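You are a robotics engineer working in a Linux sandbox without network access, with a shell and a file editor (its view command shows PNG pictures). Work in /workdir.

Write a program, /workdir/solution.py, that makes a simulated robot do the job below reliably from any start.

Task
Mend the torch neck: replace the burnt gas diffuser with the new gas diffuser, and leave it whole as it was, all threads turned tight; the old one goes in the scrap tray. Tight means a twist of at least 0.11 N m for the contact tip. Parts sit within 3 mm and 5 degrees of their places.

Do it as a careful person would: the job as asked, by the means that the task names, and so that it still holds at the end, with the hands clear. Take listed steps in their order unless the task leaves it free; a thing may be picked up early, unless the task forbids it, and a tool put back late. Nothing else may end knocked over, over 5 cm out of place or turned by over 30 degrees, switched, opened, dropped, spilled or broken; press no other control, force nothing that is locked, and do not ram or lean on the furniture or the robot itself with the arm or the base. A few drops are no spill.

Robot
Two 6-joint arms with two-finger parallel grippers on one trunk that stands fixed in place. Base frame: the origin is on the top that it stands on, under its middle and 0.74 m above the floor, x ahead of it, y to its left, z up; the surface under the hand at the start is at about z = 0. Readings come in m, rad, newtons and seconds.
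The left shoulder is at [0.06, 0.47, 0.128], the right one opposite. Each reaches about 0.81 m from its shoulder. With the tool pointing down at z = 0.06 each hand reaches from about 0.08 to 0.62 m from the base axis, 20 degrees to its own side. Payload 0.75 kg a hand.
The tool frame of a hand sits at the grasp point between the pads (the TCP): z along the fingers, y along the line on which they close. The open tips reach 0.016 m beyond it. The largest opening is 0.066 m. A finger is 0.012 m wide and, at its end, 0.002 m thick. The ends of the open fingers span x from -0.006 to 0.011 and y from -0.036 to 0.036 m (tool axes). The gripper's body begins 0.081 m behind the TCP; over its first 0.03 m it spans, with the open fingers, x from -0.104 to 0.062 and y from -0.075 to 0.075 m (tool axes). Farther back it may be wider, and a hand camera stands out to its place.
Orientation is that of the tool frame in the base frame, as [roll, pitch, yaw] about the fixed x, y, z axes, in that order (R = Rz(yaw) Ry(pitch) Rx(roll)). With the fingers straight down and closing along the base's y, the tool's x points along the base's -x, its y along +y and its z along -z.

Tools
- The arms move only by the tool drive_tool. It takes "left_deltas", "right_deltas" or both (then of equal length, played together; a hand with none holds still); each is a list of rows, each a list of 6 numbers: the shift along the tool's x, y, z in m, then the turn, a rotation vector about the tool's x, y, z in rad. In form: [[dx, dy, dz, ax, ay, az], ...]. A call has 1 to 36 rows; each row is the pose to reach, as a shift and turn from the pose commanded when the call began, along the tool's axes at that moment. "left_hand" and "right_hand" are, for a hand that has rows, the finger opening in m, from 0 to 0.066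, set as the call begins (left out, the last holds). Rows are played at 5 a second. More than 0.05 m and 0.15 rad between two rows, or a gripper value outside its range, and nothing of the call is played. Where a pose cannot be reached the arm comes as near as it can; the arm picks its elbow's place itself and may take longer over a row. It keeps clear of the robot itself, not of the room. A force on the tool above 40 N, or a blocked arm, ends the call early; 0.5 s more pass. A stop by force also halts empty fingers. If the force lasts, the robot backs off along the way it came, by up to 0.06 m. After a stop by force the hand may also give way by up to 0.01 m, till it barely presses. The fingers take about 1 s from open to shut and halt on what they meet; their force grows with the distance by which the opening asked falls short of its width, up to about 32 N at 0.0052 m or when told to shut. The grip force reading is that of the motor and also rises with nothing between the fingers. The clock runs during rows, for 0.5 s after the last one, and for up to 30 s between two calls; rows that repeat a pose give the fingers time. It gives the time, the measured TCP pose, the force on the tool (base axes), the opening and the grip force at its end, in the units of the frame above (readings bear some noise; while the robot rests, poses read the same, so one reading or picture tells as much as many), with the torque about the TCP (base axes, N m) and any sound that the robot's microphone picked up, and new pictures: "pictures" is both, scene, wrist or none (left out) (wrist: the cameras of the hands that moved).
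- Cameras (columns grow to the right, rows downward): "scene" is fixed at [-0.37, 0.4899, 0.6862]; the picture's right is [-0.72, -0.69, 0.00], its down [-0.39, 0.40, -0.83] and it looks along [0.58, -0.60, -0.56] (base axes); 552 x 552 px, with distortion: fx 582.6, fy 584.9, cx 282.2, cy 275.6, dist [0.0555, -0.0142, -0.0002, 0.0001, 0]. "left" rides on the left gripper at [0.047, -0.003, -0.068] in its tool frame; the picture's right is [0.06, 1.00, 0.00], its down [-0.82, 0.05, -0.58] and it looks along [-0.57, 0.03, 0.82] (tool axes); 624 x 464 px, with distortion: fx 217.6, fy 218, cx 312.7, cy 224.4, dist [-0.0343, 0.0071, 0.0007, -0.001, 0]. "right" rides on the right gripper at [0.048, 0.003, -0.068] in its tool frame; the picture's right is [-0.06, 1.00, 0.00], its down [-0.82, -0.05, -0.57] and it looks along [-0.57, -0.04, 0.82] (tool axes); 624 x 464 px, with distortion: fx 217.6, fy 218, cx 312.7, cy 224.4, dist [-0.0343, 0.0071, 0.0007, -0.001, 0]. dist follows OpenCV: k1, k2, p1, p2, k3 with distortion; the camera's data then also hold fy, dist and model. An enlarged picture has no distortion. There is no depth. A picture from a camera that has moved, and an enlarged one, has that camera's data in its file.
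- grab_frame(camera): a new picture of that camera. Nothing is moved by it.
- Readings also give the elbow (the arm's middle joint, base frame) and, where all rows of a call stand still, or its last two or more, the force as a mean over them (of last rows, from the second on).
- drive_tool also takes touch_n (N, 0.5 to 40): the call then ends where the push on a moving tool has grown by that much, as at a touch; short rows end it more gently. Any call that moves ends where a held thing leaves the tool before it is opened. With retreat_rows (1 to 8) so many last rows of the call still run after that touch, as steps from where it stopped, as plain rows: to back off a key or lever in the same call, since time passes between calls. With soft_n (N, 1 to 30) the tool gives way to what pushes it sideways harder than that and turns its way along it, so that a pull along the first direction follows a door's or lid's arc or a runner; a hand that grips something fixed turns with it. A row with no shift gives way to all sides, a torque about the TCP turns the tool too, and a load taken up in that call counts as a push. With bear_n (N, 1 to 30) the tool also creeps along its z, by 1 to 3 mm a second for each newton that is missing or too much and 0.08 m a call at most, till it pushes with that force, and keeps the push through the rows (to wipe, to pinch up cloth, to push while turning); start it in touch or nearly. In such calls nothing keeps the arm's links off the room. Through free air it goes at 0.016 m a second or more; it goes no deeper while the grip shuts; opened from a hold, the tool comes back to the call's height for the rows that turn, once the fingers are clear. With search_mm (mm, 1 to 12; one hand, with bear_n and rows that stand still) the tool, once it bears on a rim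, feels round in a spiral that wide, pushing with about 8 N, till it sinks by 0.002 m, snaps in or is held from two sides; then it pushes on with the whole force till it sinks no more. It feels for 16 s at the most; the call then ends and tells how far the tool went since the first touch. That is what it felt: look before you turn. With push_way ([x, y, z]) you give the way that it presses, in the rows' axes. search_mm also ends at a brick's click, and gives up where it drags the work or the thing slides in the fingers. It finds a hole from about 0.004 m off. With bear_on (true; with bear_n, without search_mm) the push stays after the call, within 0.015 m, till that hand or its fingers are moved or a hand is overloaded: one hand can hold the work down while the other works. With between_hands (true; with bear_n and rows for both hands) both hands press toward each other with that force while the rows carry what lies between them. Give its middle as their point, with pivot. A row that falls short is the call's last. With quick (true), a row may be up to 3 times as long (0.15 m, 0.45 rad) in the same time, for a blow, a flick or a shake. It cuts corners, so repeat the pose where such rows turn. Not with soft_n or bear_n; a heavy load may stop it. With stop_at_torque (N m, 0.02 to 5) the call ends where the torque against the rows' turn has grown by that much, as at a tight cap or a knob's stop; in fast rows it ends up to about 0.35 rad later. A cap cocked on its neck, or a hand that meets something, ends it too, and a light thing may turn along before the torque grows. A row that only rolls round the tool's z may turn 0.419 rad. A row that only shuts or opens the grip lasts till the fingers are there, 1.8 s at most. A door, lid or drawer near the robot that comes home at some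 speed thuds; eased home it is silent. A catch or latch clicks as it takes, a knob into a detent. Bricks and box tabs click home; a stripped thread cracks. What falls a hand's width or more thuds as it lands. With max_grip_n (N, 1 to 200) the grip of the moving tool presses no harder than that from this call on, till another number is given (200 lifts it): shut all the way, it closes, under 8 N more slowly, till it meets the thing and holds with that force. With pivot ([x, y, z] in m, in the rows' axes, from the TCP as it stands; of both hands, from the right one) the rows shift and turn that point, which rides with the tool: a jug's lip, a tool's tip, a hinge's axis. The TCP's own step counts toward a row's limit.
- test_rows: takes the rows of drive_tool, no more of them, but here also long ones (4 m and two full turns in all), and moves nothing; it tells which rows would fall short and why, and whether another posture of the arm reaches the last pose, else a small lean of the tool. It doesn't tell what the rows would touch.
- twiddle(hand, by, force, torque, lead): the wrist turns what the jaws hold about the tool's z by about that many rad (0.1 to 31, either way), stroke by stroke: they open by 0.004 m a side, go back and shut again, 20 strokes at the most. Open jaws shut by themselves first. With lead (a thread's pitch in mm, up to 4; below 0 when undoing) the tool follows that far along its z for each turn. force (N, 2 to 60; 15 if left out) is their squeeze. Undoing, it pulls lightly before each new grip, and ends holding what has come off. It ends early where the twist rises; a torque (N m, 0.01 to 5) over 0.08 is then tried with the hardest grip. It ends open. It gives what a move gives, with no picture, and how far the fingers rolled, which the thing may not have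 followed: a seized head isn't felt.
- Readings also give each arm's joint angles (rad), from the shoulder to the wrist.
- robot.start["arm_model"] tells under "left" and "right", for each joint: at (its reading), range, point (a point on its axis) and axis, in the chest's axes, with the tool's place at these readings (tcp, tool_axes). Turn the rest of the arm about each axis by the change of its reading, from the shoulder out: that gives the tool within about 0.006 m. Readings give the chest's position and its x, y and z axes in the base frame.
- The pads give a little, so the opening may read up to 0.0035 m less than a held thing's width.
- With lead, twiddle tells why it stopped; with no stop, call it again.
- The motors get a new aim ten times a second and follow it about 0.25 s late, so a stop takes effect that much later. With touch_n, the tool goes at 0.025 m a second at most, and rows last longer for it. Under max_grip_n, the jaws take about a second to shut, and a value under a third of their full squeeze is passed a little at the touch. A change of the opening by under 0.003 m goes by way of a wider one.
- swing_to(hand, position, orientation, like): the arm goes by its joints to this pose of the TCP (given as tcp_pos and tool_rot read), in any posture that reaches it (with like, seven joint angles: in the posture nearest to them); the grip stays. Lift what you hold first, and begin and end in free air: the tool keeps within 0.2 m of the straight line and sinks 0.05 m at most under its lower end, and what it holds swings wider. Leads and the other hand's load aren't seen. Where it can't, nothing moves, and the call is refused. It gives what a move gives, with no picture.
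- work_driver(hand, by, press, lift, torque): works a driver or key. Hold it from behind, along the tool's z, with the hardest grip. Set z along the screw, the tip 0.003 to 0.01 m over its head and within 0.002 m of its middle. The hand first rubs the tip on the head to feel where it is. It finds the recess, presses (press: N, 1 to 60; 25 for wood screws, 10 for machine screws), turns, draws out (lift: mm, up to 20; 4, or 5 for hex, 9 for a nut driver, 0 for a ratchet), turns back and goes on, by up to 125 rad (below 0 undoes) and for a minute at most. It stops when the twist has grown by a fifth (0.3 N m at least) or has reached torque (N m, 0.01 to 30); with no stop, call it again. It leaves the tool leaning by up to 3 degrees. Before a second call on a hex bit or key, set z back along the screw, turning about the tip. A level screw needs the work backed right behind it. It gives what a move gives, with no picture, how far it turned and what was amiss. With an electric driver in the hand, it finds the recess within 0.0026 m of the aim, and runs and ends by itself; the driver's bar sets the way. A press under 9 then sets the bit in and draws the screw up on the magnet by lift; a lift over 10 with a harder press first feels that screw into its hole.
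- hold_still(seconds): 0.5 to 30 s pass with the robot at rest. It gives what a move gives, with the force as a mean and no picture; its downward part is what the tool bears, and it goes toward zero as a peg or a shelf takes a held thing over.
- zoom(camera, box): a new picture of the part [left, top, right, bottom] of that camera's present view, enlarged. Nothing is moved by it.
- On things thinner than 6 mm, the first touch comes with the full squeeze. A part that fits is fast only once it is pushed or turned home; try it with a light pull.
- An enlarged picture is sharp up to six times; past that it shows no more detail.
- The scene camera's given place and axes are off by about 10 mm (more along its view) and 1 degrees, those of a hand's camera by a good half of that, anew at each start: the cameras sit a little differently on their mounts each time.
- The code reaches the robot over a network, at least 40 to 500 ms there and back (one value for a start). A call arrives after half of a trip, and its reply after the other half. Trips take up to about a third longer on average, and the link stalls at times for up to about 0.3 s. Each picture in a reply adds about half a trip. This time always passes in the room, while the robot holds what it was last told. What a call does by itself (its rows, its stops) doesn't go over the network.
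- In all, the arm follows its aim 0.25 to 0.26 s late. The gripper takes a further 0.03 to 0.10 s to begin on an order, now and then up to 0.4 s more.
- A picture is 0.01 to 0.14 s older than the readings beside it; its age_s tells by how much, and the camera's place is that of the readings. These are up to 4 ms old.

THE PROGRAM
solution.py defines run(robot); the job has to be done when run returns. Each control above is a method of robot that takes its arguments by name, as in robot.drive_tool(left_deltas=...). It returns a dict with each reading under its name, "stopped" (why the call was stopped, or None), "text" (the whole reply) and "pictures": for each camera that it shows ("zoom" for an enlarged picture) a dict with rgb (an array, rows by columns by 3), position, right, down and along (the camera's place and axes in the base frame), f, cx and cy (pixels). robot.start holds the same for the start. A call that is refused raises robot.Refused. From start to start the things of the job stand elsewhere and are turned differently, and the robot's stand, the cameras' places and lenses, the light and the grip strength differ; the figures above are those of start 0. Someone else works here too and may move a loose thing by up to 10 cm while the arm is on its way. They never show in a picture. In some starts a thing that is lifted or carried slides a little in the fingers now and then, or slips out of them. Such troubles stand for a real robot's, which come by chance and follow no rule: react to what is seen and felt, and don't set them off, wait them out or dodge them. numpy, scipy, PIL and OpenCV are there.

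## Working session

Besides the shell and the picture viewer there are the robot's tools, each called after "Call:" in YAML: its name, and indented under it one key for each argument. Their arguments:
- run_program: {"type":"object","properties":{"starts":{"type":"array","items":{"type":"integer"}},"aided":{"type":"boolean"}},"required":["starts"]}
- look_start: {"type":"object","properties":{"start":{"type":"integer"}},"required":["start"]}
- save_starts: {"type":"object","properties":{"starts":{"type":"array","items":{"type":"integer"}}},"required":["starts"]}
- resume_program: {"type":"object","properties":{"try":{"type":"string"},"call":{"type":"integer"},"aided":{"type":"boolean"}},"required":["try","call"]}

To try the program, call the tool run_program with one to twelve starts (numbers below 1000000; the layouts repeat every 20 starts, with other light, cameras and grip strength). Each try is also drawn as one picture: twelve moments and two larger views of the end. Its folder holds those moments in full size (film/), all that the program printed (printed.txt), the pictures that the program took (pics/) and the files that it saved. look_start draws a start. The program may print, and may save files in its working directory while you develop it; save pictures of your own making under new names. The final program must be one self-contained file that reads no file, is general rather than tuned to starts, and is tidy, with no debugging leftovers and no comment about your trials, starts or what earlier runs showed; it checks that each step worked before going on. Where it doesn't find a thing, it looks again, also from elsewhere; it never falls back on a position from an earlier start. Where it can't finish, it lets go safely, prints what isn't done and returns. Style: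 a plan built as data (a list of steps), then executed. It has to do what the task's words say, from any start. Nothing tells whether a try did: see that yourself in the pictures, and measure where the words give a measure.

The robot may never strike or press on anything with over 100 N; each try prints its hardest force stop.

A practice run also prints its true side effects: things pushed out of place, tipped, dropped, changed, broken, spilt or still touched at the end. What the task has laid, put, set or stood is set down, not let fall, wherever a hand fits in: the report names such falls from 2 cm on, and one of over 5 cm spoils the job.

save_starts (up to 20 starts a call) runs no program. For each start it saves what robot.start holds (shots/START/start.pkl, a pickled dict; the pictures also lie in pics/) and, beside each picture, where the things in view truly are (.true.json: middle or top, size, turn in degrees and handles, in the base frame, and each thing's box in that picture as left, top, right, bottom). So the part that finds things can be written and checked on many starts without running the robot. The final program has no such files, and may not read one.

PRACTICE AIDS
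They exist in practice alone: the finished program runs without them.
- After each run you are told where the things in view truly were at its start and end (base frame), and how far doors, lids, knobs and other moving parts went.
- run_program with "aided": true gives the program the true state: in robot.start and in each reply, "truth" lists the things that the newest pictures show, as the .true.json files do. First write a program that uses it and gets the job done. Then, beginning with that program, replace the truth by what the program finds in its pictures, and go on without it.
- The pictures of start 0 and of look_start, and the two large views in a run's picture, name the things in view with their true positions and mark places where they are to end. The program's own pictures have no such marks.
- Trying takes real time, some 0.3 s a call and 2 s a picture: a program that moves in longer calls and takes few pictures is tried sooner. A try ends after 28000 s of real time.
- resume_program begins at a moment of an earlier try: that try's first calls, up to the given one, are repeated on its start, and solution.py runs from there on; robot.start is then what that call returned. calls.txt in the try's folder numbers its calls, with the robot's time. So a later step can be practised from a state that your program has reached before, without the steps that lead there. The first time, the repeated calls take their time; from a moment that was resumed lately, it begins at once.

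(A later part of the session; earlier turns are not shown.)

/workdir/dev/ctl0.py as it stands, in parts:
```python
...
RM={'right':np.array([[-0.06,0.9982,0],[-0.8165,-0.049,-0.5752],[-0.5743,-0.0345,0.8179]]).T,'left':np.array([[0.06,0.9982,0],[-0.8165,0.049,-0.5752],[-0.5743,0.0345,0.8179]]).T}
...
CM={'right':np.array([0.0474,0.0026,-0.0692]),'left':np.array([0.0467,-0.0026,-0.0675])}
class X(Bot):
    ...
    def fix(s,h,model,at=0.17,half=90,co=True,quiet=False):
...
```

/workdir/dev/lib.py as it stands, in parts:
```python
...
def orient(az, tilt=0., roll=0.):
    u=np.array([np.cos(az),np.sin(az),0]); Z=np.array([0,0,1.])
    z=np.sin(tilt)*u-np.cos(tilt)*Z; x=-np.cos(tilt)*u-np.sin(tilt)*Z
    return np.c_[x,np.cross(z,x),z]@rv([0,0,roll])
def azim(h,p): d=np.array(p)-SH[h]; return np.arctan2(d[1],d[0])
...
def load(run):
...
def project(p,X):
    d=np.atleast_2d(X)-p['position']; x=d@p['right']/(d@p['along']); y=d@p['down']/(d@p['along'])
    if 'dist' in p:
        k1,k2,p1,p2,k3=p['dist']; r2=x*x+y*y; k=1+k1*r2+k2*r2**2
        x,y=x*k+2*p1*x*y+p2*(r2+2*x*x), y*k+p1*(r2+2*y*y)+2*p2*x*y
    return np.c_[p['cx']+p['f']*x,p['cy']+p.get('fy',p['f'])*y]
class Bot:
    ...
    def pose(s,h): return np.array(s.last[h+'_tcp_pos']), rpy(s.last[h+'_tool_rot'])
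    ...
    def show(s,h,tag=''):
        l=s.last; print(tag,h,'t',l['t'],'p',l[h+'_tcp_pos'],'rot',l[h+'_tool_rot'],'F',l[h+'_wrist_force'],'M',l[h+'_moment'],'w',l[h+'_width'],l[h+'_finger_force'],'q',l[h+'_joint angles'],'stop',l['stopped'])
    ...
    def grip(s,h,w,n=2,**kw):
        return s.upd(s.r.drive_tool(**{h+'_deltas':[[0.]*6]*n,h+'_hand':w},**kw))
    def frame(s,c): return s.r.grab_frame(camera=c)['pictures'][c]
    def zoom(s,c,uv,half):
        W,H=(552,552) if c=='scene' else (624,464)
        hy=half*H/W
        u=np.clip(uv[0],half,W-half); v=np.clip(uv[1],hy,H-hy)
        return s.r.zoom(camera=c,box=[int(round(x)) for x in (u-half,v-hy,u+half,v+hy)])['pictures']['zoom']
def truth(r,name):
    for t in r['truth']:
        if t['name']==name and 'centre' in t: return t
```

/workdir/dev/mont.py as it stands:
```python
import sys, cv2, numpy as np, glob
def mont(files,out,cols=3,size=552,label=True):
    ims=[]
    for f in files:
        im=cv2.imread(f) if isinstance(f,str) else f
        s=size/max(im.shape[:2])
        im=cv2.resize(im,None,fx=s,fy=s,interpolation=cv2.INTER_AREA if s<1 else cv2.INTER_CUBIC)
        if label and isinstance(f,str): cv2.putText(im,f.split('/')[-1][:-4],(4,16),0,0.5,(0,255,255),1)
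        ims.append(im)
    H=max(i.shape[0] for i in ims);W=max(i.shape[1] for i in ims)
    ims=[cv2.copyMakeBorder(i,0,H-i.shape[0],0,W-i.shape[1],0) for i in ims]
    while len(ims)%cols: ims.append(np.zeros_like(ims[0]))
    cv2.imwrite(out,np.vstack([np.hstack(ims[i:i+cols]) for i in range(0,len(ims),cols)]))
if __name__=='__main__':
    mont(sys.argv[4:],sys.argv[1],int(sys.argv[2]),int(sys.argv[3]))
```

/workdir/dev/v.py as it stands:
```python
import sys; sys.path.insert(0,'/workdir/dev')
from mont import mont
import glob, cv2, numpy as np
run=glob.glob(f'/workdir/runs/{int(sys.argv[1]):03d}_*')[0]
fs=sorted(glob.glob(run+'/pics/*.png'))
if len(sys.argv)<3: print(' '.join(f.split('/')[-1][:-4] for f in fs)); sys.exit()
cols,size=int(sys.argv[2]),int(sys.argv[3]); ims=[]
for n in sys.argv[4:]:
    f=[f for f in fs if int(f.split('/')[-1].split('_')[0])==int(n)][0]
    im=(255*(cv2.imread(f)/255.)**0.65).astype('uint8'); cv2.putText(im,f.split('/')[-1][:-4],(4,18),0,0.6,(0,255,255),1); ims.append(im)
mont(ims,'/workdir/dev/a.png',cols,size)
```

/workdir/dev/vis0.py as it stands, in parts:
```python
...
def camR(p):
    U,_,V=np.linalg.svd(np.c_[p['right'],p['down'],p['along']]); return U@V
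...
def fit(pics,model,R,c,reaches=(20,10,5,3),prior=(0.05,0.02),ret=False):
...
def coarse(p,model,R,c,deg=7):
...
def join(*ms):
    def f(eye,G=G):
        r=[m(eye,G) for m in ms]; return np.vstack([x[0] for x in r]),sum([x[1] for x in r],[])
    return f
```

```bash
cd /workdir; ls runs/008_start1 | tr '\n' ' '; python3 dev/v.py 8; python3 dev/mont.py dev/a.png 3 560 $(ls runs/008_start1/fix*.png | sed -n '1p;3p;5p;7p') $(ls runs/008_start1/pics/*zoom.png | tail -1) $(ls runs/008_start1/pics/*right.png | tail -1)
```

```text
calls.txt film film.png fix031.png fix038.png fix050.png fix062.png fix074.png fix085.png fix099.png log pics printed.txt solution.py 078_scene 094_right 095_zoom 102_right 103_zoom 116_right 117_zoom 130_right 131_zoom 143_right 144_zoom 156_right 157_zoom 158_left 159_zoom 171_right 172_zoom 173_left 174_zoom
```

View /workdir/dev/a.png

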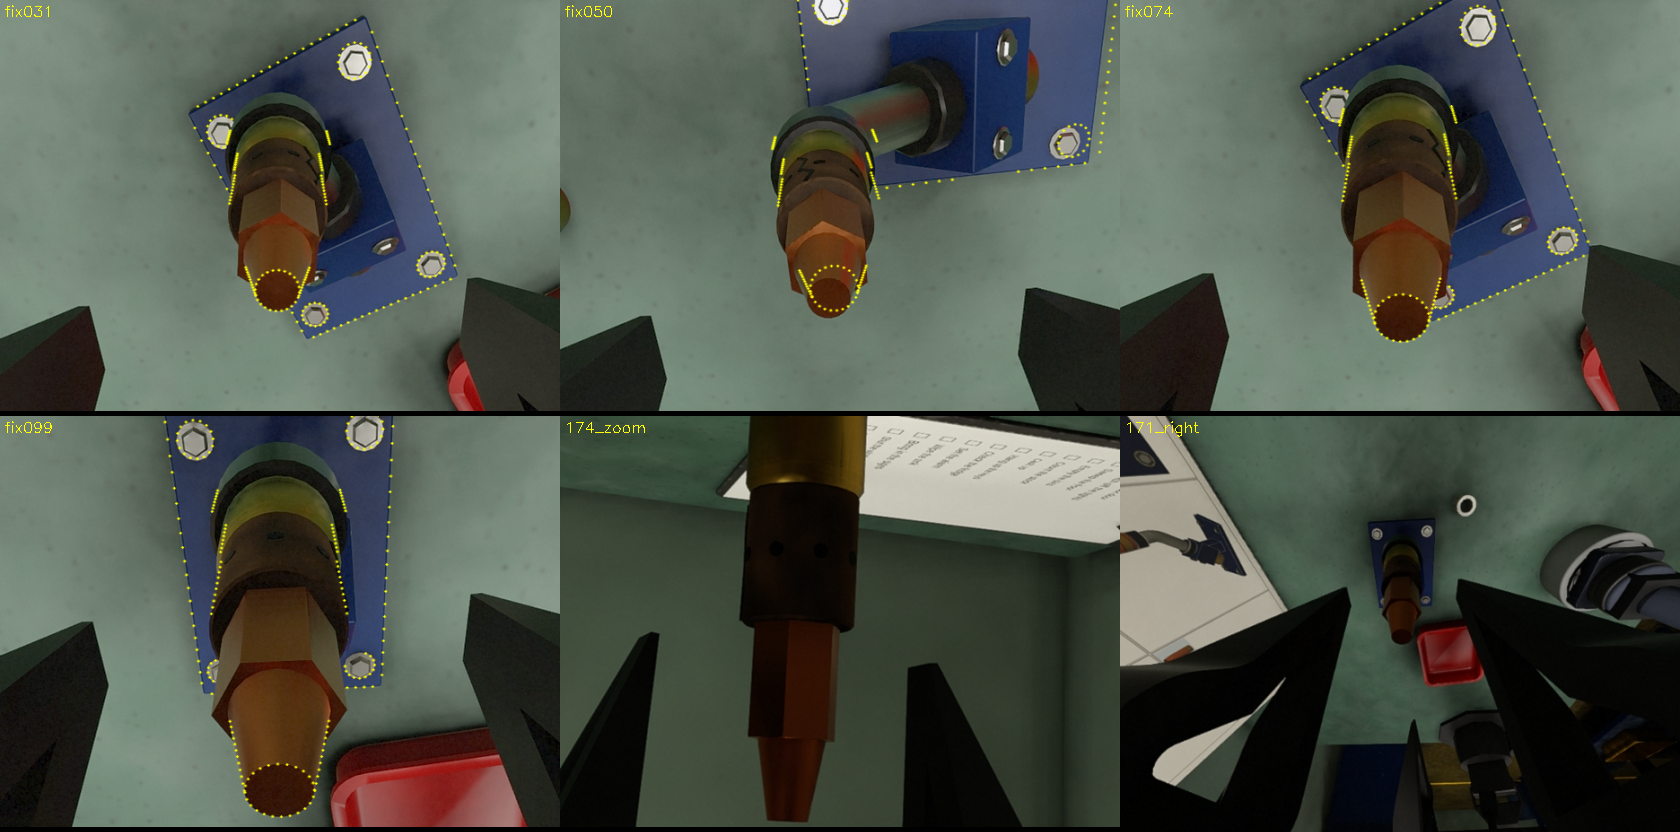

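```bash
cd /workdir; tail -3 runs/008_start1/calls.txt; cat > solution.py <<'E'
import sys; sys.path.insert(0,'/workdir/dev')
from ctl0 import *
def run(robot):
    T=np.array([0.24,-0.06,0.0]); b=X(robot,T); h='right'
    p=b.frame('left')
    def side(z=0.185,half=52): b.zoom('left',project(p,T+Z*z)[0],half)
    b.grip(h,0.024); b.show(h)
    for i in range(5):
        r=b.upd(b.r.twiddle(hand=h,by=-10,force=30,torque=0.5,lead=-1.0)); b.show(h)
        print([l for l in r['text'].split('\n') if not l.startswith(('left_','right_','chest'))], [k for k in r if not k.startswith(('left_','right_','chest'))])
        side(); print(truth(r,'contact tip'))
        if r['right_width']<0.017: break
    b.zoom(h,(312,200),90)
E
```

```text
150 141.6 s zoom
151 141.9 s grab_frame
152 142.2 s zoom
```

Call:
resume_program:
  try: "008_start1"
  call: 152
  aided: true

```text
start 1: the program ran to its end; ended at 197 s after 5 calls; force stops 0; side effects: tn tip is still touched; picture: runs/009_start1/film.png
truly, at the start (base frame, m): gas diffuser middle [0.17, -0.079, 0.012], turned -43.0 degrees; gas shroud middle [0.24, -0.06, 0.171], turned -90.0 degrees; scrap tray top [0.164, 0.15, 0.004], turned -83.0 degrees; clipboard middle [0.52, -0.5, 0.009], turned -86.0 degrees; tip block middle [0.124, -0.232, 0.01], turned -55.0 degrees
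truly, at the end (base frame, m): gas diffuser middle [0.17, -0.079, 0.012], turned -43.0 degrees; contact tip middle [0.24, -0.06, 0.188], turned 100.0 degrees; gas shroud middle [0.274, -0.192, 0.039], turned -106.0 degrees; burnt gas diffuser middle [0.24, -0.06, 0.162], turned -90.0 degrees; scrap tray top [0.164, 0.15, 0.004], turned -83.0 degrees; scrap tray middle [0.164, 0.15, 0.015], turned -83.0 degrees; tip block middle [0.124, -0.232, 0.01], turned -55.0 degrees; leaflet middle [0.535, -0.04, 0.133], turned -82.0 degrees
 right t 144.1 p [0.2393, -0.0596, 0.1963] rot [3.133, 0.016, -1.586] F [3.7, 9.3, 4.2] M [-0.09, -0.04, -0.05] w 0.0239 0.1 q [1.154, 0.3, 0.0, 1.274, 0.014, 1.557, -0.403] stop None
 right t 196.0 p [0.2414, -0.0601, 0.1942] rot [-3.124, -0.002, 0.814] F [-1.4, -2.6, 0.0] M [0.11, -0.16, -0.07] w 0.0131 27.3 q [1.147, 0.304, 0.0, 1.274, 0.016, 1.555, -2.81] stop the arm has no room for the strokes
['t: 196.0', 'fingers rolled: -3.351', 'strokes: 6', 'stopped: the arm has no room for the strokes'] ['stopped', 'text', 't', 'fingers rolled', 'strokes', 'truth', 'pictures']
{'name': 'contact tip', 'centre': [0.24, -0.06, 0.188], 'size': [0.016, 0.014, 0.042], 'yaw': 100.0, 'tilt': 0, 'foot_top_z': [0.167, 0.209]}
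```

```bash
cd /workdir; cat runs/009_start1/calls.txt | tail -6; ls runs/009_start1/film; cat > solution.py <<'E'
import sys; sys.path.insert(0,'/workdir/dev')
from ctl0 import *
def run(robot):
    T=np.array([0.24,-0.06,0.0]); b=X(robot,T); h='right'
    p=b.frame('left')
    def side(z=0.185,half=52): return b.zoom('left',project(p,T+Z*z)[0],half)
    def roll(a,dz=0,**kw):
        n=int(np.ceil(abs(a)/0.3)); r=b.upd(b.r.drive_tool(right_deltas=[[0,0,dz*(i+1)/n,0,0,a*(i+1)/n] for i in range(n)],**kw)); b.show(h,'roll'); return r
    b.grip(h,0.024); b.show(h)
    roll(2*np.pi/3)
    for i in range(9):
        b.grip(h,0.0); b.show(h,'shut')
        roll(-4*np.pi/3,-0.0007)
        b.rel(h,Z*0.008,hold=1); b.show(h,'pull'); z=b.pose(h)[0][2]
        r=b.r.zoom(camera='left',box=[260,150,364,228]); print(truth(r,'contact tip'))
        b.rel(h,-Z*0.008); b.show(h,'back')
        b.grip(h,0.024); b.show(h,'open')
        roll(4*np.pi/3)
E
```

```text
152 142.2 s zoom
153 142.5 s grab_frame
154 144.1 s drive_tool
155 196.0 s twiddle
156 196.2 s zoom
157 196.4 s zoom
00_46s.png
01_53s.png
02_66s.png
03_72s.png
04_83s.png
05_92s.png
06_104s.png
07_110s.png
08_124s.png
09_131s.png
10_196s.png
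11_197s.png
```

Call:
resume_program:
  try: "008_start1"
  call: 152
  aided: true

```text
start 1: the program ran to its end; ended at 255 s after 66 calls; force stops 0; side effects: none; picture: runs/010_start1/film.png
truly, at the start (base frame, m): gas diffuser middle [0.17, -0.079, 0.012], turned -43.0 degrees; gas shroud middle [0.24, -0.06, 0.171], turned -90.0 degrees; scrap tray top [0.164, 0.15, 0.004], turned -83.0 degrees; clipboard middle [0.52, -0.5, 0.009], turned -86.0 degrees; tip block middle [0.124, -0.232, 0.01], turned -55.0 degrees
truly, at the end (base frame, m): gas diffuser middle [0.17, -0.079, 0.012], turned -43.0 degrees; contact tip middle [0.411, -0.157, 0.007], turned -61.0 degrees; gas shroud middle [0.274, -0.192, 0.039], turned -106.0 degrees; burnt gas diffuser middle [0.24, -0.06, 0.162], turned -90.0 degrees; scrap tray top [0.164, 0.15, 0.004], turned -83.0 degrees; scrap tray middle [0.164, 0.15, 0.015], turned -83.0 degrees; tip block middle [0.124, -0.232, 0.01], turned -55.0 degrees; leaflet middle [0.536, -0.04, 0.133], turned -82.0 degrees
0, 1.257, 0.01, 1.583, 1.693] stop None
roll right t 234.2 p [0.2554, -0.066, 0.2012] rot [-3.124, -0.019, -0.37] F [4.8, 9.2, 5.2] M [0.28, -0.05, -0.01] w 0.0 21.3 q [1.127, 0.298, 0.0, 1.26, -0.017, 1.564, -1.646] stop stopped in row 13 (right hand): the held thing left the tool; the commanded pose is now the measured one
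pull right t 235.3 p [0.254, -0.0701, 0.2033] rot [3.138, -0.019, -0.387] F [-3.6, -8.8, -8.2] M [0.24, -0.16, -0.07] w 0.0 21.0 q [1.127, 0.298, 0.0, 1.253, -0.019, 1.593, -1.627] stop None
{'name': 'contact tip', 'centre': [0.24, -0.06, 0.192], 'size': [0.016, 0.014, 0.042], 'yaw': 156.0, 'tilt': 0, 'foot_top_z': [0.171, 0.213]}
back right t 236.4 p [0.255, -0.0679, 0.2013] rot [-3.133, -0.02, -0.387] F [4.7, 10.4, 6.8] M [-0.26, 0.03, -0.03] w 0.0 20.6 q [1.127, 0.298, 0.0, 1.26, -0.019, 1.574, -1.627] stop None
open right t 238.8 p [0.255, -0.0678, 0.2012] rot [-3.133, -0.02, -0.387] F [-1.8, -3.7, -1.5] M [0.18, -0.17, -0.01] w 0.024 0.2 q [1.127, 0.298, 0.0, 1.26, -0.019, 1.573, -1.627] stop None
roll right t 242.2 p [0.2472, -0.0682, 0.2011] rot [-3.141, 0.005, 1.733] F [-7.2, -6.1, 0.2] M [-0.39, 0.11, 0.14] w 0.0254 4.2 q [1.136, 0.295, 0.0, 1.265, -0.003, 1.585, 2.545] stop None
shut right t 243.5 p [0.2411, -0.0673, 0.2012] rot [-3.129, 0.009, 1.737] F [-16.8, -19.6, -1.3] M [0.31, 0.0, 0.11] w 0.0128 26.9 q [1.147, 0.295, 0.0, 1.265, 0.005, 1.593, 2.552] stop None
roll right t 247.0 p [0.2351, -0.0596, 0.202] rot [-3.136, 0.021, -0.367] F [-9.5, 6.2, 3.5] M [0.4, 0.23, -0.05] w 0.0128 26.5 q [1.157, 0.3, 0.0, 1.255, 0.021, 1.583, -1.618] stop None
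pull right t 248.1 p [0.253, -0.068, 0.2074] rot [-3.14, -0.016, -0.389] F [-7.5, -13.2, -9.3] M [0.29, -0.03, -0.03] w 0.0128 26.9 q [1.131, 0.3, 0.0, 1.237, -0.016, 1.6, -1.623] stop None
{'name': 'contact tip', 'centre': [0.259, -0.068, 0.198], 'size': [0.016, 0.014, 0.042], 'yaw': 159.0, 'tilt': 2, 'foot_top_z': [0.176, 0.219]}
back right t 249.2 p [0.2539, -0.0666, 0.2043] rot [-3.131, -0.016, -0.389] F [2.4, 8.9, 7.0] M [-0.23, 0.2, -0.02] w 0.0128 27.3 q [1.129, 0.3, 0.0, 1.248, -0.016, 1.583, -1.623] stop None
open right t 251.4 p [0.2539, -0.0666, 0.204] rot [-3.132, -0.016, -0.389] F [-1.6, -3.6, -2.8] M [0.23, -0.2, 0.02] w 0.0238 0.1 q [1.129, 0.3, 0.0, 1.25, -0.016, 1.581, -1.623] stop None
roll right t 254.9 p [0.2537, -0.0664, 0.2025] rot [3.124, 0.0, 1.721] F [1.0, 4.6, 1.8] M [0.1, 0.03, 0.05] w 0.0238 0.0 q [1.129, 0.3, 0.0, 1.253, -0.014, 1.578, 2.55] stop None
```

```bash
cd /workdir; sed -e 's/ right//; s/stop None//; s/ q \[.*, \(.*\)\]/ q6 \1/' runs/010*/printed.txt | sed -e "s/'name'.*'centre'//; s/'size'.*'yaw'//" | cut -c1-150
```

```text
 t 144.1 p [0.2393, -0.0596, 0.1964] rot [3.133, 0.016, -1.587] F [3.8, 9.9, 4.3] M [-0.11, -0.06, -0.04] w 0.0239 0.0 q6 -0.403 
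roll t 146.1 p [0.2397, -0.0605, 0.1951] rot [3.135, -0.012, 2.611] F [1.9, 5.2, 1.8] M [-0.17, 0.0, 0.04] w 0.0239 0.0 q6 1.681 
shut t 147.6 p [0.2392, -0.0612, 0.1951] rot [3.138, -0.012, 2.601] F [2.5, 2.2, 2.1] M [-0.15, 0.24, 0.05] w 0.0128 26.5 q6 1.693 
roll t 151.1 p [0.2406, -0.0614, 0.1956] rot [-3.128, 0.001, 0.492] F [2.1, 5.1, 2.0] M [0.0, 0.06, -0.02] w 0.0128 27.7 q6 -2.484 
pull t 152.2 p [0.2406, -0.0614, 0.1957] rot [-3.133, 0.008, 0.503] F [-5.2, -14.0, -18.9] M [0.6, -0.09, -0.05] w 0.0128 26.7 q6 -2.494 
{: [0.24, -0.06, 0.188], : 150.0, 'tilt': 0, 'foot_top_z': [0.167, 0.209]}
back t 153.3 p [0.2406, -0.0613, 0.1957] rot [-3.133, 0.008, 0.503] F [5.8, 9.2, 9.1] M [-0.37, 0.32, -0.04] w 0.0128 27.3 q6 -2.494 
open t 154.6 p [0.2412, -0.0597, 0.1946] rot [-3.128, 0.002, 0.503] F [6.1, 13.1, 5.3] M [-0.29, 0.11, 0.02] w 0.0238 0.0 q6 -2.496 
roll t 158.1 p [0.2397, -0.0599, 0.1945] rot [3.14, -0.012, 2.614] F [-2.7, -6.4, -5.3] M [0.22, -0.18, 0.04] w 0.0238 0.0 q6 1.679 
shut t 159.4 p [0.2389, -0.0609, 0.1946] rot [-3.138, -0.012, 2.604] F [-2.3, -8.9, -0.4] M [0.32, 0.04, 0.01] w 0.0128 27.5 q6 1.689 
roll t 163.1 p [0.2407, -0.061, 0.1953] rot [-3.133, 0.002, 0.499] F [1.9, 3.6, -0.4] M [-0.14, -0.01, -0.03] w 0.0128 26.4 q6 -2.491 
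pull t 164.2 p [0.2407, -0.061, 0.1954] rot [-3.136, 0.007, 0.502] F [-4.9, -13.5, -24.0] M [0.5, -0.22, -0.02] w 0.0128 26.7 q6 -2.494 
{: [0.24, -0.06, 0.189], : 30.0, 'tilt': 0, 'foot_top_z': [0.168, 0.21]}
back t 165.3 p [0.2407, -0.061, 0.1954] rot [-3.136, 0.007, 0.502] F [6.1, 10.6, 6.6] M [-0.35, 0.12, 0.01] w 0.0128 27.2 q6 -2.494 
open t 166.6 p [0.2402, -0.0592, 0.1953] rot [-3.131, 0.001, 0.505] F [6.6, 13.9, 5.1] M [-0.28, 0.1, 0.05] w 0.0238 0.0 q6 -2.494 
roll t 170.1 p [0.2397, -0.0594, 0.195] rot [3.138, -0.009, 2.609] F [3.3, 7.3, 3.4] M [-0.17, -0.05, 0.01] w 0.0238 0.0 q6 1.684 
shut t 171.6 p [0.2386, -0.0606, 0.1948] rot [-3.138, -0.01, 2.604] F [3.6, 6.6, 4.1] M [-0.42, 0.07, -0.02] w 0.0128 26.7 q6 1.691 
roll t 175.1 p [0.2408, -0.0609, 0.1956] rot [-3.133, 0.002, 0.492] F [1.5, 2.2, 0.3] M [-0.11, 0.13, -0.03] w 0.0128 26.5 q6 -2.484 
pull t 176.2 p [0.2409, -0.0609, 0.1958] rot [-3.136, 0.009, 0.497] F [-5.6, -14.1, -22.8] M [0.45, -0.27, -0.06] w 0.0128 26.9 q6 -2.489 
{: [0.24, -0.06, 0.189], : -90.0, 'tilt': 0, 'foot_top_z': [0.168, 0.21]}
back t 177.3 p [0.2408, -0.0609, 0.1957] rot [-3.136, 0.007, 0.499] F [7.0, 13.9, 8.2] M [-0.41, 0.16, -0.01] w 0.0128 27.1 q6 -2.491 
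open t 178.6 p [0.2406, -0.0602, 0.1936] rot [-3.135, 0.005, 0.503] F [8.0, 15.5, 5.0] M [-0.27, 0.09, -0.03] w 0.0238 0.0 q6 -2.492 
roll t 182.1 p [0.2395, -0.06, 0.1944] rot [-3.142, -0.009, 2.611] F [-2.6, -5.8, -7.2] M [0.28, -0.13, 0.01] w 0.0238 0.1 q6 1.682 
shut t 183.4 p [0.239, -0.061, 0.1948] rot [-3.136, -0.01, 2.602] F [-2.1, -3.3, 0.8] M [-0.06, -0.1, -0.04] w 0.0128 27.4 q6 1.691 
roll t 186.9 p [0.2405, -0.0612, 0.1956] rot [-3.135, 0.006, 0.495] F [1.5, 1.4, -0.3] M [-0.19, -0.03, -0.02] w 0.0128 26.8 q6 -2.487 
pull t 188.0 p [0.2406, -0.0611, 0.1958] rot [3.14, 0.016, 0.503] F [-7.0, -19.6, -24.1] M [0.46, -0.24, -0.03] w 0.0128 27.4 q6 -2.494 
{: [0.24, -0.06, 0.19], : 150.0, 'tilt': 0, 'foot_top_z': [0.169, 0.211]}
back t 189.2 p [0.2405, -0.0611, 0.1957] rot [-3.14, 0.013, 0.502] F [6.8, 10.3, 9.1] M [-0.4, 0.27, -0.03] w 0.0128 26.6 q6 -2.494 
open t 190.4 p [0.2401, -0.0581, 0.1958] rot [-3.131, 0.002, 0.503] F [5.6, 10.8, 4.3] M [-0.27, 0.05, 0.01] w 0.0238 0.0 q6 -2.491 
roll t 193.9 p [0.2398, -0.0588, 0.1959] rot [3.141, -0.01, 2.608] F [4.0, 9.1, 3.0] M [-0.23, 0.1, 0.02] w 0.0238 0.0 q6 1.688 
shut t 195.2 p [0.2387, -0.0606, 0.1958] rot [-3.133, -0.012, 2.601] F [2.1, 3.8, 0.4] M [-0.24, 0.0, -0.01] w 0.0128 26.7 q6 1.693 
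roll t 198.7 p [0.2409, -0.0608, 0.1964] rot [-3.135, 0.005, 0.496] F [4.4, 6.4, 1.6] M [-0.24, -0.04, -0.05] w 0.0128 26.8 q6 -2.487 
pull t 199.8 p [0.2409, -0.0608, 0.1966] rot [-3.138, 0.01, 0.501] F [-5.0, -15.7, -25.3] M [0.46, -0.21, -0.05] w 0.0128 27.3 q6 -2.494 
{: [0.24, -0.06, 0.191], : 30.0, 'tilt': 0, 'foot_top_z': [0.17, 0.212]}
back t 200.9 p [0.2409, -0.0608, 0.1966] rot [-3.138, 0.01, 0.503] F [4.7, 5.7, 4.2] M [-0.35, 0.23, 0.04] w 0.0128 27.2 q6 -2.494 
open t 202.2 p [0.2398, -0.0598, 0.1969] rot [-3.136, 0.009, 0.503] F [2.8, 3.9, -0.1] M [-0.28, 0.08, 0.0] w 0.0238 0.0 q6 -2.492 
roll t 205.7 p [0.2395, -0.059, 0.1954] rot [3.142, -0.011, 2.609] F [2.5, 3.9, -1.4] M [-0.02, -0.04, 0.01] w 0.0238 0.0 q6 1.686 
shut t 207.1 p [0.2384, -0.0605, 0.1953] rot [-3.133, -0.012, 2.604] F [-0.7, -0.4, 0.6] M [-0.05, -0.05, -0.01] w 0.0128 26.8 q6 1.691 
roll t 210.6 p [0.2415, -0.0607, 0.1962] rot [-3.135, 0.005, 0.494] F [-0.8, -3.5, -9.3] M [-0.2, -0.05, -0.04] w 0.0128 27.3 q6 -2.485 
pull t 211.7 p [0.2409, -0.0608, 0.1972] rot [-3.14, 0.012, 0.499] F [-6.6, -16.9, -25.5] M [0.48, -0.19, -0.07] w 0.0128 26.1 q6 -2.491 
{: [0.24, -0.06, 0.192], : -90.0, 'tilt': 0, 'foot_top_z': [0.171, 0.213]}
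back t 212.9 p [0.2409, -0.0608, 0.1972] rot [-3.138, 0.01, 0.501] F [6.7, 14.2, 8.7] M [-0.43, 0.13, 0.0] w 0.0128 26.4 q6 -2.494 
open t 214.1 p [0.2416, -0.0593, 0.1967] rot [-3.132, 0.005, 0.508] F [6.8, 15.5, 5.0] M [-0.29, 0.12, 0.01] w 0.0238 0.0 q6 -2.499 
roll t 217.6 p [0.2396, -0.0588, 0.1957] rot [3.141, -0.01, 2.614] F [3.3, 8.5, 1.4] M [-0.06, -0.01, 0.01] w 0.0238 0.0 q6 1.681 
shut t 218.9 p [0.2386, -0.061, 0.1961] rot [-3.133, -0.012, 2.606] F [0.4, 4.0, 0.1] M [-0.21, -0.08, 0.03] w 0.0128 26.9 q6 1.688 
roll t 222.4 p [0.2408, -0.0607, 0.1968] rot [-3.136, 0.007, 0.497] F [-0.6, -0.6, -0.2] M [-0.09, -0.05, -0.04] w 0.0128 26.5 q6 -2.489 
pull t 223.5 p [0.2407, -0.0605, 0.2038] rot [-3.135, 0.007, 0.504] F [-3.4, -7.6, -8.9] M [0.19, -0.19, 0.0] w 0.0128 26.7 q6 -2.494 
{: [0.239, -0.06, 0.2], : 149.0, 'tilt': 1, 'foot_top_z': [0.179, 0.221]}
back t 224.7 p [0.241, -0.0595, 0.2003] rot [-3.131, 0.002, 0.504] F [5.3, 13.1, 5.6] M [-0.28, 0.06, -0.04] w 0.0128 27.1 q6 -2.496 
open t 225.9 p [0.2406, -0.0593, 0.2] rot [-3.129, 0.004, 0.504] F [5.0, 11.9, 5.2] M [-0.3, 0.01, -0.01] w 0.0238 0.1 q6 -2.496 
roll t 229.4 p [0.2399, -0.0589, 0.199] rot [3.137, -0.011, 2.608] F [6.7, 11.2, 5.1] M [-0.24, 0.16, 0.0] w 0.0238 0.1 q6 1.688 
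shut t 230.9 p [0.2382, -0.0606, 0.1988] rot [-3.136, -0.011, 2.602] F [0.1, 0.8, 0.0] M [-0.1, 0.18, 0.04] w 0.0128 26.5 q6 1.693 
roll t 234.2 p [0.2554, -0.066, 0.2012] rot [-3.124, -0.019, -0.37] F [4.8, 9.2, 5.2] M [0.28, -0.05, -0.01] w 0.0 21.3 q6 -1.646 stop stopped in row 
pull t 235.3 p [0.254, -0.0701, 0.2033] rot [3.138, -0.019, -0.387] F [-3.6, -8.8, -8.2] M [0.24, -0.16, -0.07] w 0.0 21.0 q6 -1.627 
{: [0.24, -0.06, 0.192], : 156.0, 'tilt': 0, 'foot_top_z': [0.171, 0.213]}
back t 236.4 p [0.255, -0.0679, 0.2013] rot [-3.133, -0.02, -0.387] F [4.7, 10.4, 6.8] M [-0.26, 0.03, -0.03] w 0.0 20.6 q6 -1.627 
open t 238.8 p [0.255, -0.0678, 0.2012] rot [-3.133, -0.02, -0.387] F [-1.8, -3.7, -1.5] M [0.18, -0.17, -0.01] w 0.024 0.2 q6 -1.627 
roll t 242.2 p [0.2472, -0.0682, 0.2011] rot [-3.141, 0.005, 1.733] F [-7.2, -6.1, 0.2] M [-0.39, 0.11, 0.14] w 0.0254 4.2 q6 2.545 
shut t 243.5 p [0.2411, -0.0673, 0.2012] rot [-3.129, 0.009, 1.737] F [-16.8, -19.6, -1.3] M [0.31, 0.0, 0.11] w 0.0128 26.9 q6 2.552 
roll t 247.0 p [0.2351, -0.0596, 0.202] rot [-3.136, 0.021, -0.367] F [-9.5, 6.2, 3.5] M [0.4, 0.23, -0.05] w 0.0128 26.5 q6 -1.618 
pull t 248.1 p [0.253, -0.068, 0.2074] rot [-3.14, -0.016, -0.389] F [-7.5, -13.2, -9.3] M [0.29, -0.03, -0.03] w 0.0128 26.9 q6 -1.623 
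{: [0.259, -0.068, 0.198], : 159.0, 'tilt': 2, 'foot_top_z': [0.176, 0.219]}
back t 249.2 p [0.2539, -0.0666, 0.2043] rot [-3.131, -0.016, -0.389] F [2.4, 8.9, 7.0] M [-0.23, 0.2, -0.02] w 0.0128 27.3 q6 -1.623 
open t 251.4 p [0.2539, -0.0666, 0.204] rot [-3.132, -0.016, -0.389] F [-1.6, -3.6, -2.8] M [0.23, -0.2, 0.02] w 0.0238 0.1 q6 -1.623 
roll t 254.9 p [0.2537, -0.0664, 0.2025] rot [3.124, 0.0, 1.721] F [1.0, 4.6, 1.8] M [0.1, 0.03, 0.05] w 0.0238 0.0 q6 2.55 
```

```bash
cd /workdir; awk '$2>225 && $2<236' runs/010_start1/calls.txt; cat > solution.py <<'E'
import sys; sys.path.insert(0,'/workdir/dev')
from ctl0 import *
def run(robot):
    T=np.array([0.24,-0.06,0.0]); b=X(robot,T); h='right'
    def roll(a,dz=0,**kw):
        n=int(np.ceil(abs(a)/0.3)); r=b.upd(b.r.drive_tool(right_deltas=[[0,0,dz*(i+1)/n,0,0,a*(i+1)/n] for i in range(n)],**kw)); b.show(h,'roll'); return r
    b.zoom(h,(312,200),70)
    for i in range(7):
        roll(-0.598,-0.0001); r=b.r.zoom(camera='right',box=[242,148,382,252]); print(truth(r,'contact tip'))
    b.r.zoom(camera='left',box=[260,150,364,228])
E
```

```text
203 225.9 s drive_tool
204 229.4 s drive_tool
205 230.9 s drive_tool
206 234.2 s drive_tool
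207 235.3 s drive_tool
208 235.5 s zoom
```

Call:
resume_program:
  try: "010_start1"
  call: 205
  aided: true

```text
start 1: the program ran to its end; ended at 242 s after 16 calls; force stops 0; side effects: tn tip is still touched; picture: runs/011_start1/film.png
truly, at the start (base frame, m): gas diffuser middle [0.17, -0.079, 0.012], turned -43.0 degrees; gas shroud middle [0.24, -0.06, 0.171], turned -90.0 degrees; scrap tray top [0.164, 0.15, 0.004], turned -83.0 degrees; clipboard middle [0.52, -0.5, 0.009], turned -86.0 degrees; tip block middle [0.124, -0.232, 0.01], turned -55.0 degrees
truly, at the end (base frame, m): gas diffuser middle [0.17, -0.079, 0.012], turned -43.0 degrees; contact tip middle [0.24, -0.06, 0.192], turned 156.0 degrees; gas shroud middle [0.274, -0.192, 0.039], turned -106.0 degrees; burnt gas diffuser middle [0.24, -0.06, 0.162], turned -90.0 degrees; scrap tray top [0.164, 0.15, 0.004], turned -83.0 degrees; scrap tray middle [0.164, 0.15, 0.015], turned -83.0 degrees; tip block middle [0.124, -0.232, 0.01], turned -55.0 degrees; leaflet middle [0.535, -0.04, 0.133], turned -82.0 degrees
roll right t 232.3 p [0.2351, -0.0614, 0.1988] rot [-3.138, -0.022, -3.121] F [-1.9, 1.2, 2.9] M [0.31, -0.15, -0.49] w 0.0133 26.8 q [1.157, 0.305, 0.0, 1.258, 0.019, 1.59, 1.136] stop None
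{'name': 'contact tip', 'centre': [0.24, -0.06, 0.192], 'size': [0.016, 0.014, 0.042], 'yaw': 158.0, 'tilt': 0, 'foot_top_z': [0.171, 0.213]}
roll right t 233.7 p [0.2339, -0.0661, 0.1986] rot [-3.138, -0.035, -2.518] F [-3.4, -3.5, 7.4] M [-0.53, 0.38, -0.37] w 0.0118 27.4 q [1.157, 0.302, 0.0, 1.264, 0.016, 1.609, 0.532] stop None
{'name': 'contact tip', 'centre': [0.24, -0.06, 0.192], 'size': [0.016, 0.014, 0.042], 'yaw': 158.0, 'tilt': 0, 'foot_top_z': [0.171, 0.213]}
roll right t 235.0 p [0.2367, -0.0706, 0.199] rot [3.13, -0.038, -1.925] F [-7.3, -20.8, 2.9] M [0.58, 0.06, -0.32] w 0.0089 26.5 q [1.15, 0.297, 0.0, 1.271, 0.009, 1.614, -0.068] stop None
{'name': 'contact tip', 'centre': [0.24, -0.06, 0.192], 'size': [0.016, 0.014, 0.042], 'yaw': 158.0, 'tilt': 0, 'foot_top_z': [0.171, 0.213]}
roll right t 236.4 p [0.2442, -0.0744, 0.1991] rot [3.117, -0.033, -1.314] F [-4.1, -22.2, 1.3] M [-0.3, 0.36, 0.08] w 0.0036 27.3 q [1.136, 0.297, 0.0, 1.271, -0.003, 1.616, -0.691] stop None
{'name': 'contact tip', 'centre': [0.24, -0.06, 0.192], 'size': [0.016, 0.014, 0.042], 'yaw': 158.0, 'tilt': 0, 'foot_top_z': [0.171, 0.213]}
roll right t 237.9 p [0.2518, -0.0712, 0.2009] rot [3.136, -0.019, -0.721] F [0.6, -22.2, -0.8] M [-0.14, 0.34, 0.0] w 0.0 21.5 q [1.131, 0.297, 0.0, 1.264, -0.017, 1.592, -1.292] stop None
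{'name': 'contact tip', 'centre': [0.24, -0.06, 0.192], 'size': [0.016, 0.014, 0.042], 'yaw': 158.0, 'tilt': 0, 'foot_top_z': [0.171, 0.213]}
roll right t 239.4 p [0.2545, -0.0673, 0.2024] rot [-3.13, -0.017, -0.384] F [-0.4, -3.7, -2.1] M [0.27, -0.12, 0.03] w 0.0 21.0 q [1.127, 0.297, 0.0, 1.258, -0.017, 1.574, -1.63] stop stopped in row 2 (right hand): the held thing left the tool; the commanded pose is now the measured one
{'name': 'contact tip', 'centre': [0.24, -0.06, 0.192], 'size': [0.016, 0.014, 0.042], 'yaw': 158.0, 'tilt': 0, 'foot_top_z': [0.171, 0.213]}
roll right t 240.9 p [0.2577, -0.0668, 0.2026] rot [-3.138, -0.03, 0.189] F [1.4, 0.6, -3.4] M [0.12, 0.08, -0.16] w 0.0 20.9 q [1.124, 0.297, 0.0, 1.258, -0.023, 1.566, -2.206] stop None
{'name': 'contact tip', 'centre': [0.24, -0.06, 0.192], 'size': [0.016, 0.014, 0.042], 'yaw': 156.0, 'tilt': 0, 'foot_top_z': [0.171, 0.213]}
```

```bash
cd /workdir; python3 dev/mont.py dev/a.png 3 480 $(ls runs/011_start1/pics/*zoom.png | tail -9)
```

```text
(no output)
```

View /workdir/dev/a.png

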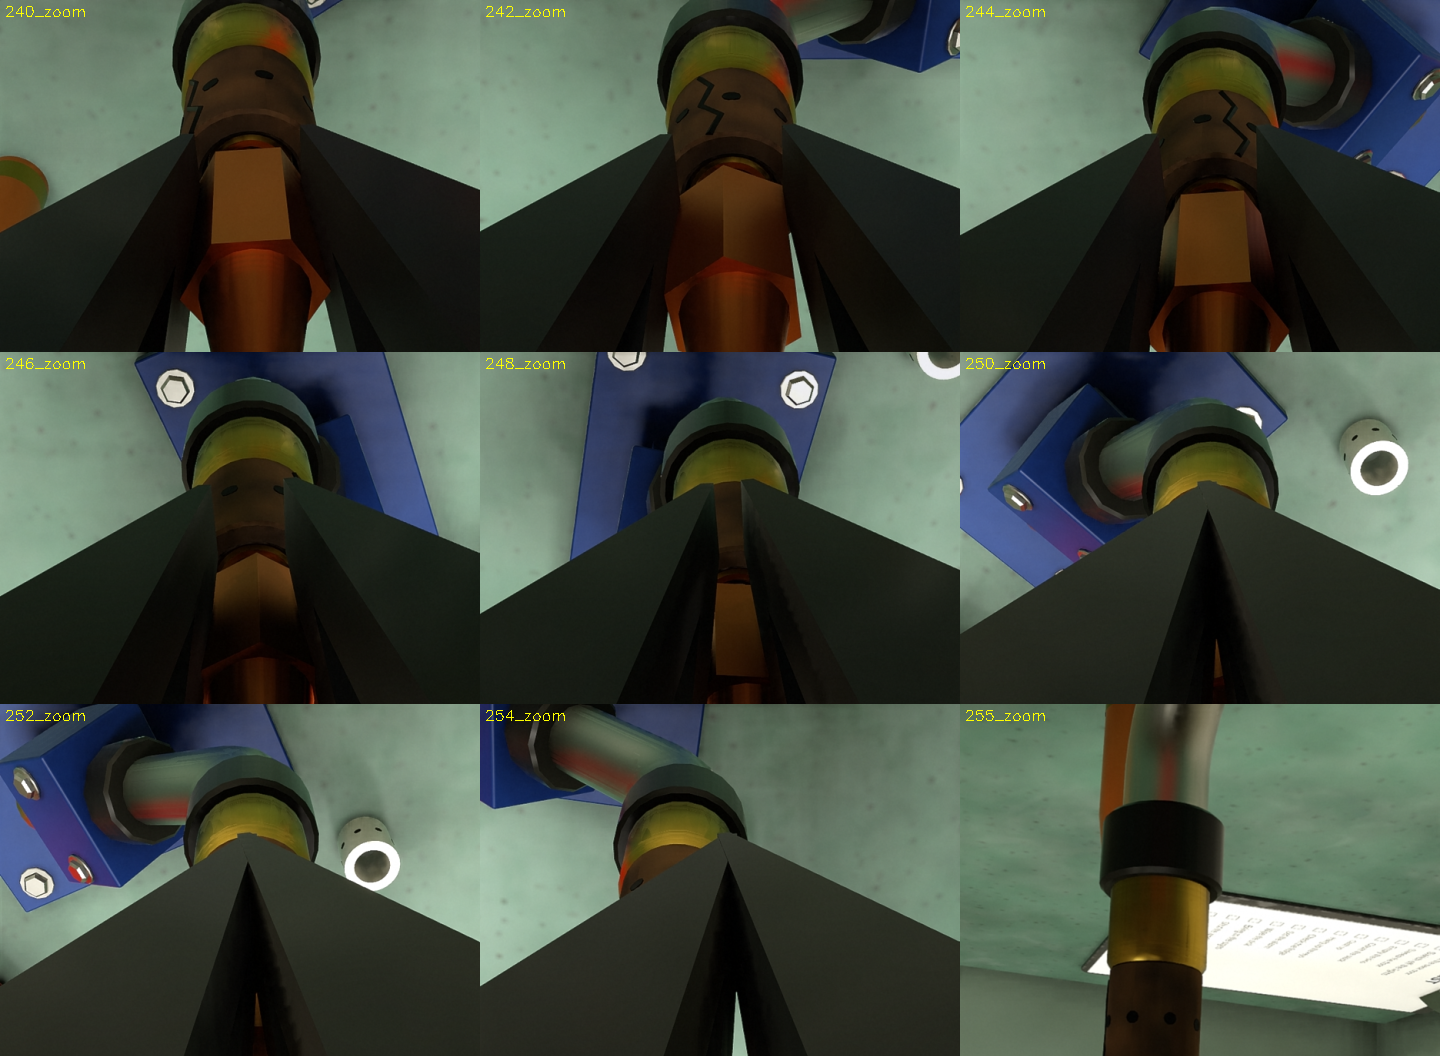

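```bash
cd /workdir; cat > solution.py <<'E'
import sys; sys.path.insert(0,'/workdir/dev')
from ctl0 import *
def run(robot):
    T=np.array([0.24,-0.06,0.0]); b=X(robot,T); h='right'; az=azim(h,T)
    R=orient(az); P=T+Z*0.26
    b.upd(b.r.swing_to(hand=h,position=list(P),orientation=list(Rot.from_matrix(R).as_euler('xyz'))))
    b.fix(h,both,at=0.19); b.fix(h,both,at=0.19)
    box=[222,70,402,204]
    def step(d,n=1,**kw):
        b.upd(b.r.drive_tool(right_deltas=[[float(x) for x in d]]*n,**kw)); b.r.zoom(camera=h,box=box)
    for i in range(6): step(np.zeros(6),pictures='wrist' if i<3 else 'none')
    for ax,k in ((1,0.0005),(0,0.0005),(2,0.001)):
        for sg in (1,-1):
            for i in range(9): step(np.eye(6)[ax]*k*sg)
    for i in range(5): b.upd(b.r.hold_still(seconds=1)); b.r.zoom(camera=h,box=box)
E
cat > dev/g7.py <<'E'
import sys; sys.path.insert(0,'dev')
from ctl0 import *
L=load(sys.argv[1]); T=np.array([0.24,-0.06,0]); h='right'; az=azim(h,T); Rc=orient(az); P=T+Z*0.26; pc=P.copy(); R=None
f=lambda a,k=1:' '.join(f'{v:6.{k}f}' for v in a)
for n,name,kw,r in L:
    if name=='grab_frame' and R is None:
        p=r['pictures'][h]; R=coarse(p,both,camR(p),p['position']-T); R,c,_=fit([p],both,R,p['position']-T,(16,12,8))
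    if name=='drive_tool':
        pc=pc+Rc@kw['right_deltas'][-1][:3]
        if r['pictures']: Rr=rpy(r[h+'_tool_rot']); print('mount',Rr.T@(r['pictures'][h]['position']-r[h+'_tcp_pos']),np.degrees(lg(Rr.T@camR(r['pictures'][h])@RM[h].T)))
    if h+'_tcp_pos' in r: last=r
    if name=='zoom':
        z=r['pictures']['zoom']; R,c,res=fit([z],both,R,c,(16,8,5,3),prior=(1,1))
        Rt=R@RM[h].T; pt=c+T-Rt@CM[h]; Rz=camR(z)@RM[h].T; pz=z['position']-Rz@CM[h]
        print(f'{n:3d} cmd',f(Rc.T@(pc-P)*1e3),'| read',f(Rc.T@(last[h+'_tcp_pos']-P)*1e3),'| pic',f(Rc.T@(pz-P)*1e3),'| true-pic',f(Rc.T@(pt-pz)*1e3),f(np.degrees(Rc.T@lg(Rt@Rz.T)),2),'|',f(Rc.T@last[h+'_wrist_force'],0))
E
```

```text
(no output)
```

Call:
run_program:
  starts: [15]
  aided: true

```text
start 15: the program ran to its end; ended at 67 s after 135 calls; force stops 0; side effects: none; picture: runs/012_start15/film.png
truly, at the start (base frame, m): gas diffuser middle [0.187, -0.093, 0.012], turned -108.0 degrees; contact tip middle [0.24, -0.06, 0.187], turned -90.0 degrees; gas shroud middle [0.24, -0.06, 0.171], turned -90.0 degrees; scrap tray top [0.231, 0.16, 0.004], turned -120.0 degrees; clipboard middle [0.52, -0.5, 0.009], turned -86.0 degrees; tip block middle [0.09, -0.238, 0.01], turned -114.0 degrees; scrap tray middle [0.231, 0.16, 0.015], turned -120.0 degrees
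truly, at the end (base frame, m): gas diffuser middle [0.187, -0.093, 0.012], turned -108.0 degrees; contact tip middle [0.24, -0.06, 0.187], turned -90.0 degrees; gas shroud middle [0.24, -0.06, 0.171], turned -90.0 degrees; scrap tray top [0.231, 0.16, 0.004], turned -120.0 degrees; leaflet middle [0.447, 0.066, 0.133], turned -85.0 degrees; scrap tray middle [0.231, 0.16, 0.015], turned -120.0 degrees; tip block middle [0.09, -0.238, 0.01], turned -114.0 degrees
fix right off [ 3.036  -8.7722  8.0385] [-0.4134  0.2519  0.6583] res 0.22 tcp-T [  2.9332 -11.3585 262.4305] z [-0.0155 -0.0234 -0.9996]
fix right off [ 3.0357 -8.6703  7.9329] [-0.4139  0.2594  0.6331] res 0.21 tcp-T [  2.9417 -11.2308 262.4427] z [-0.0155 -0.023  -0.9996]
```

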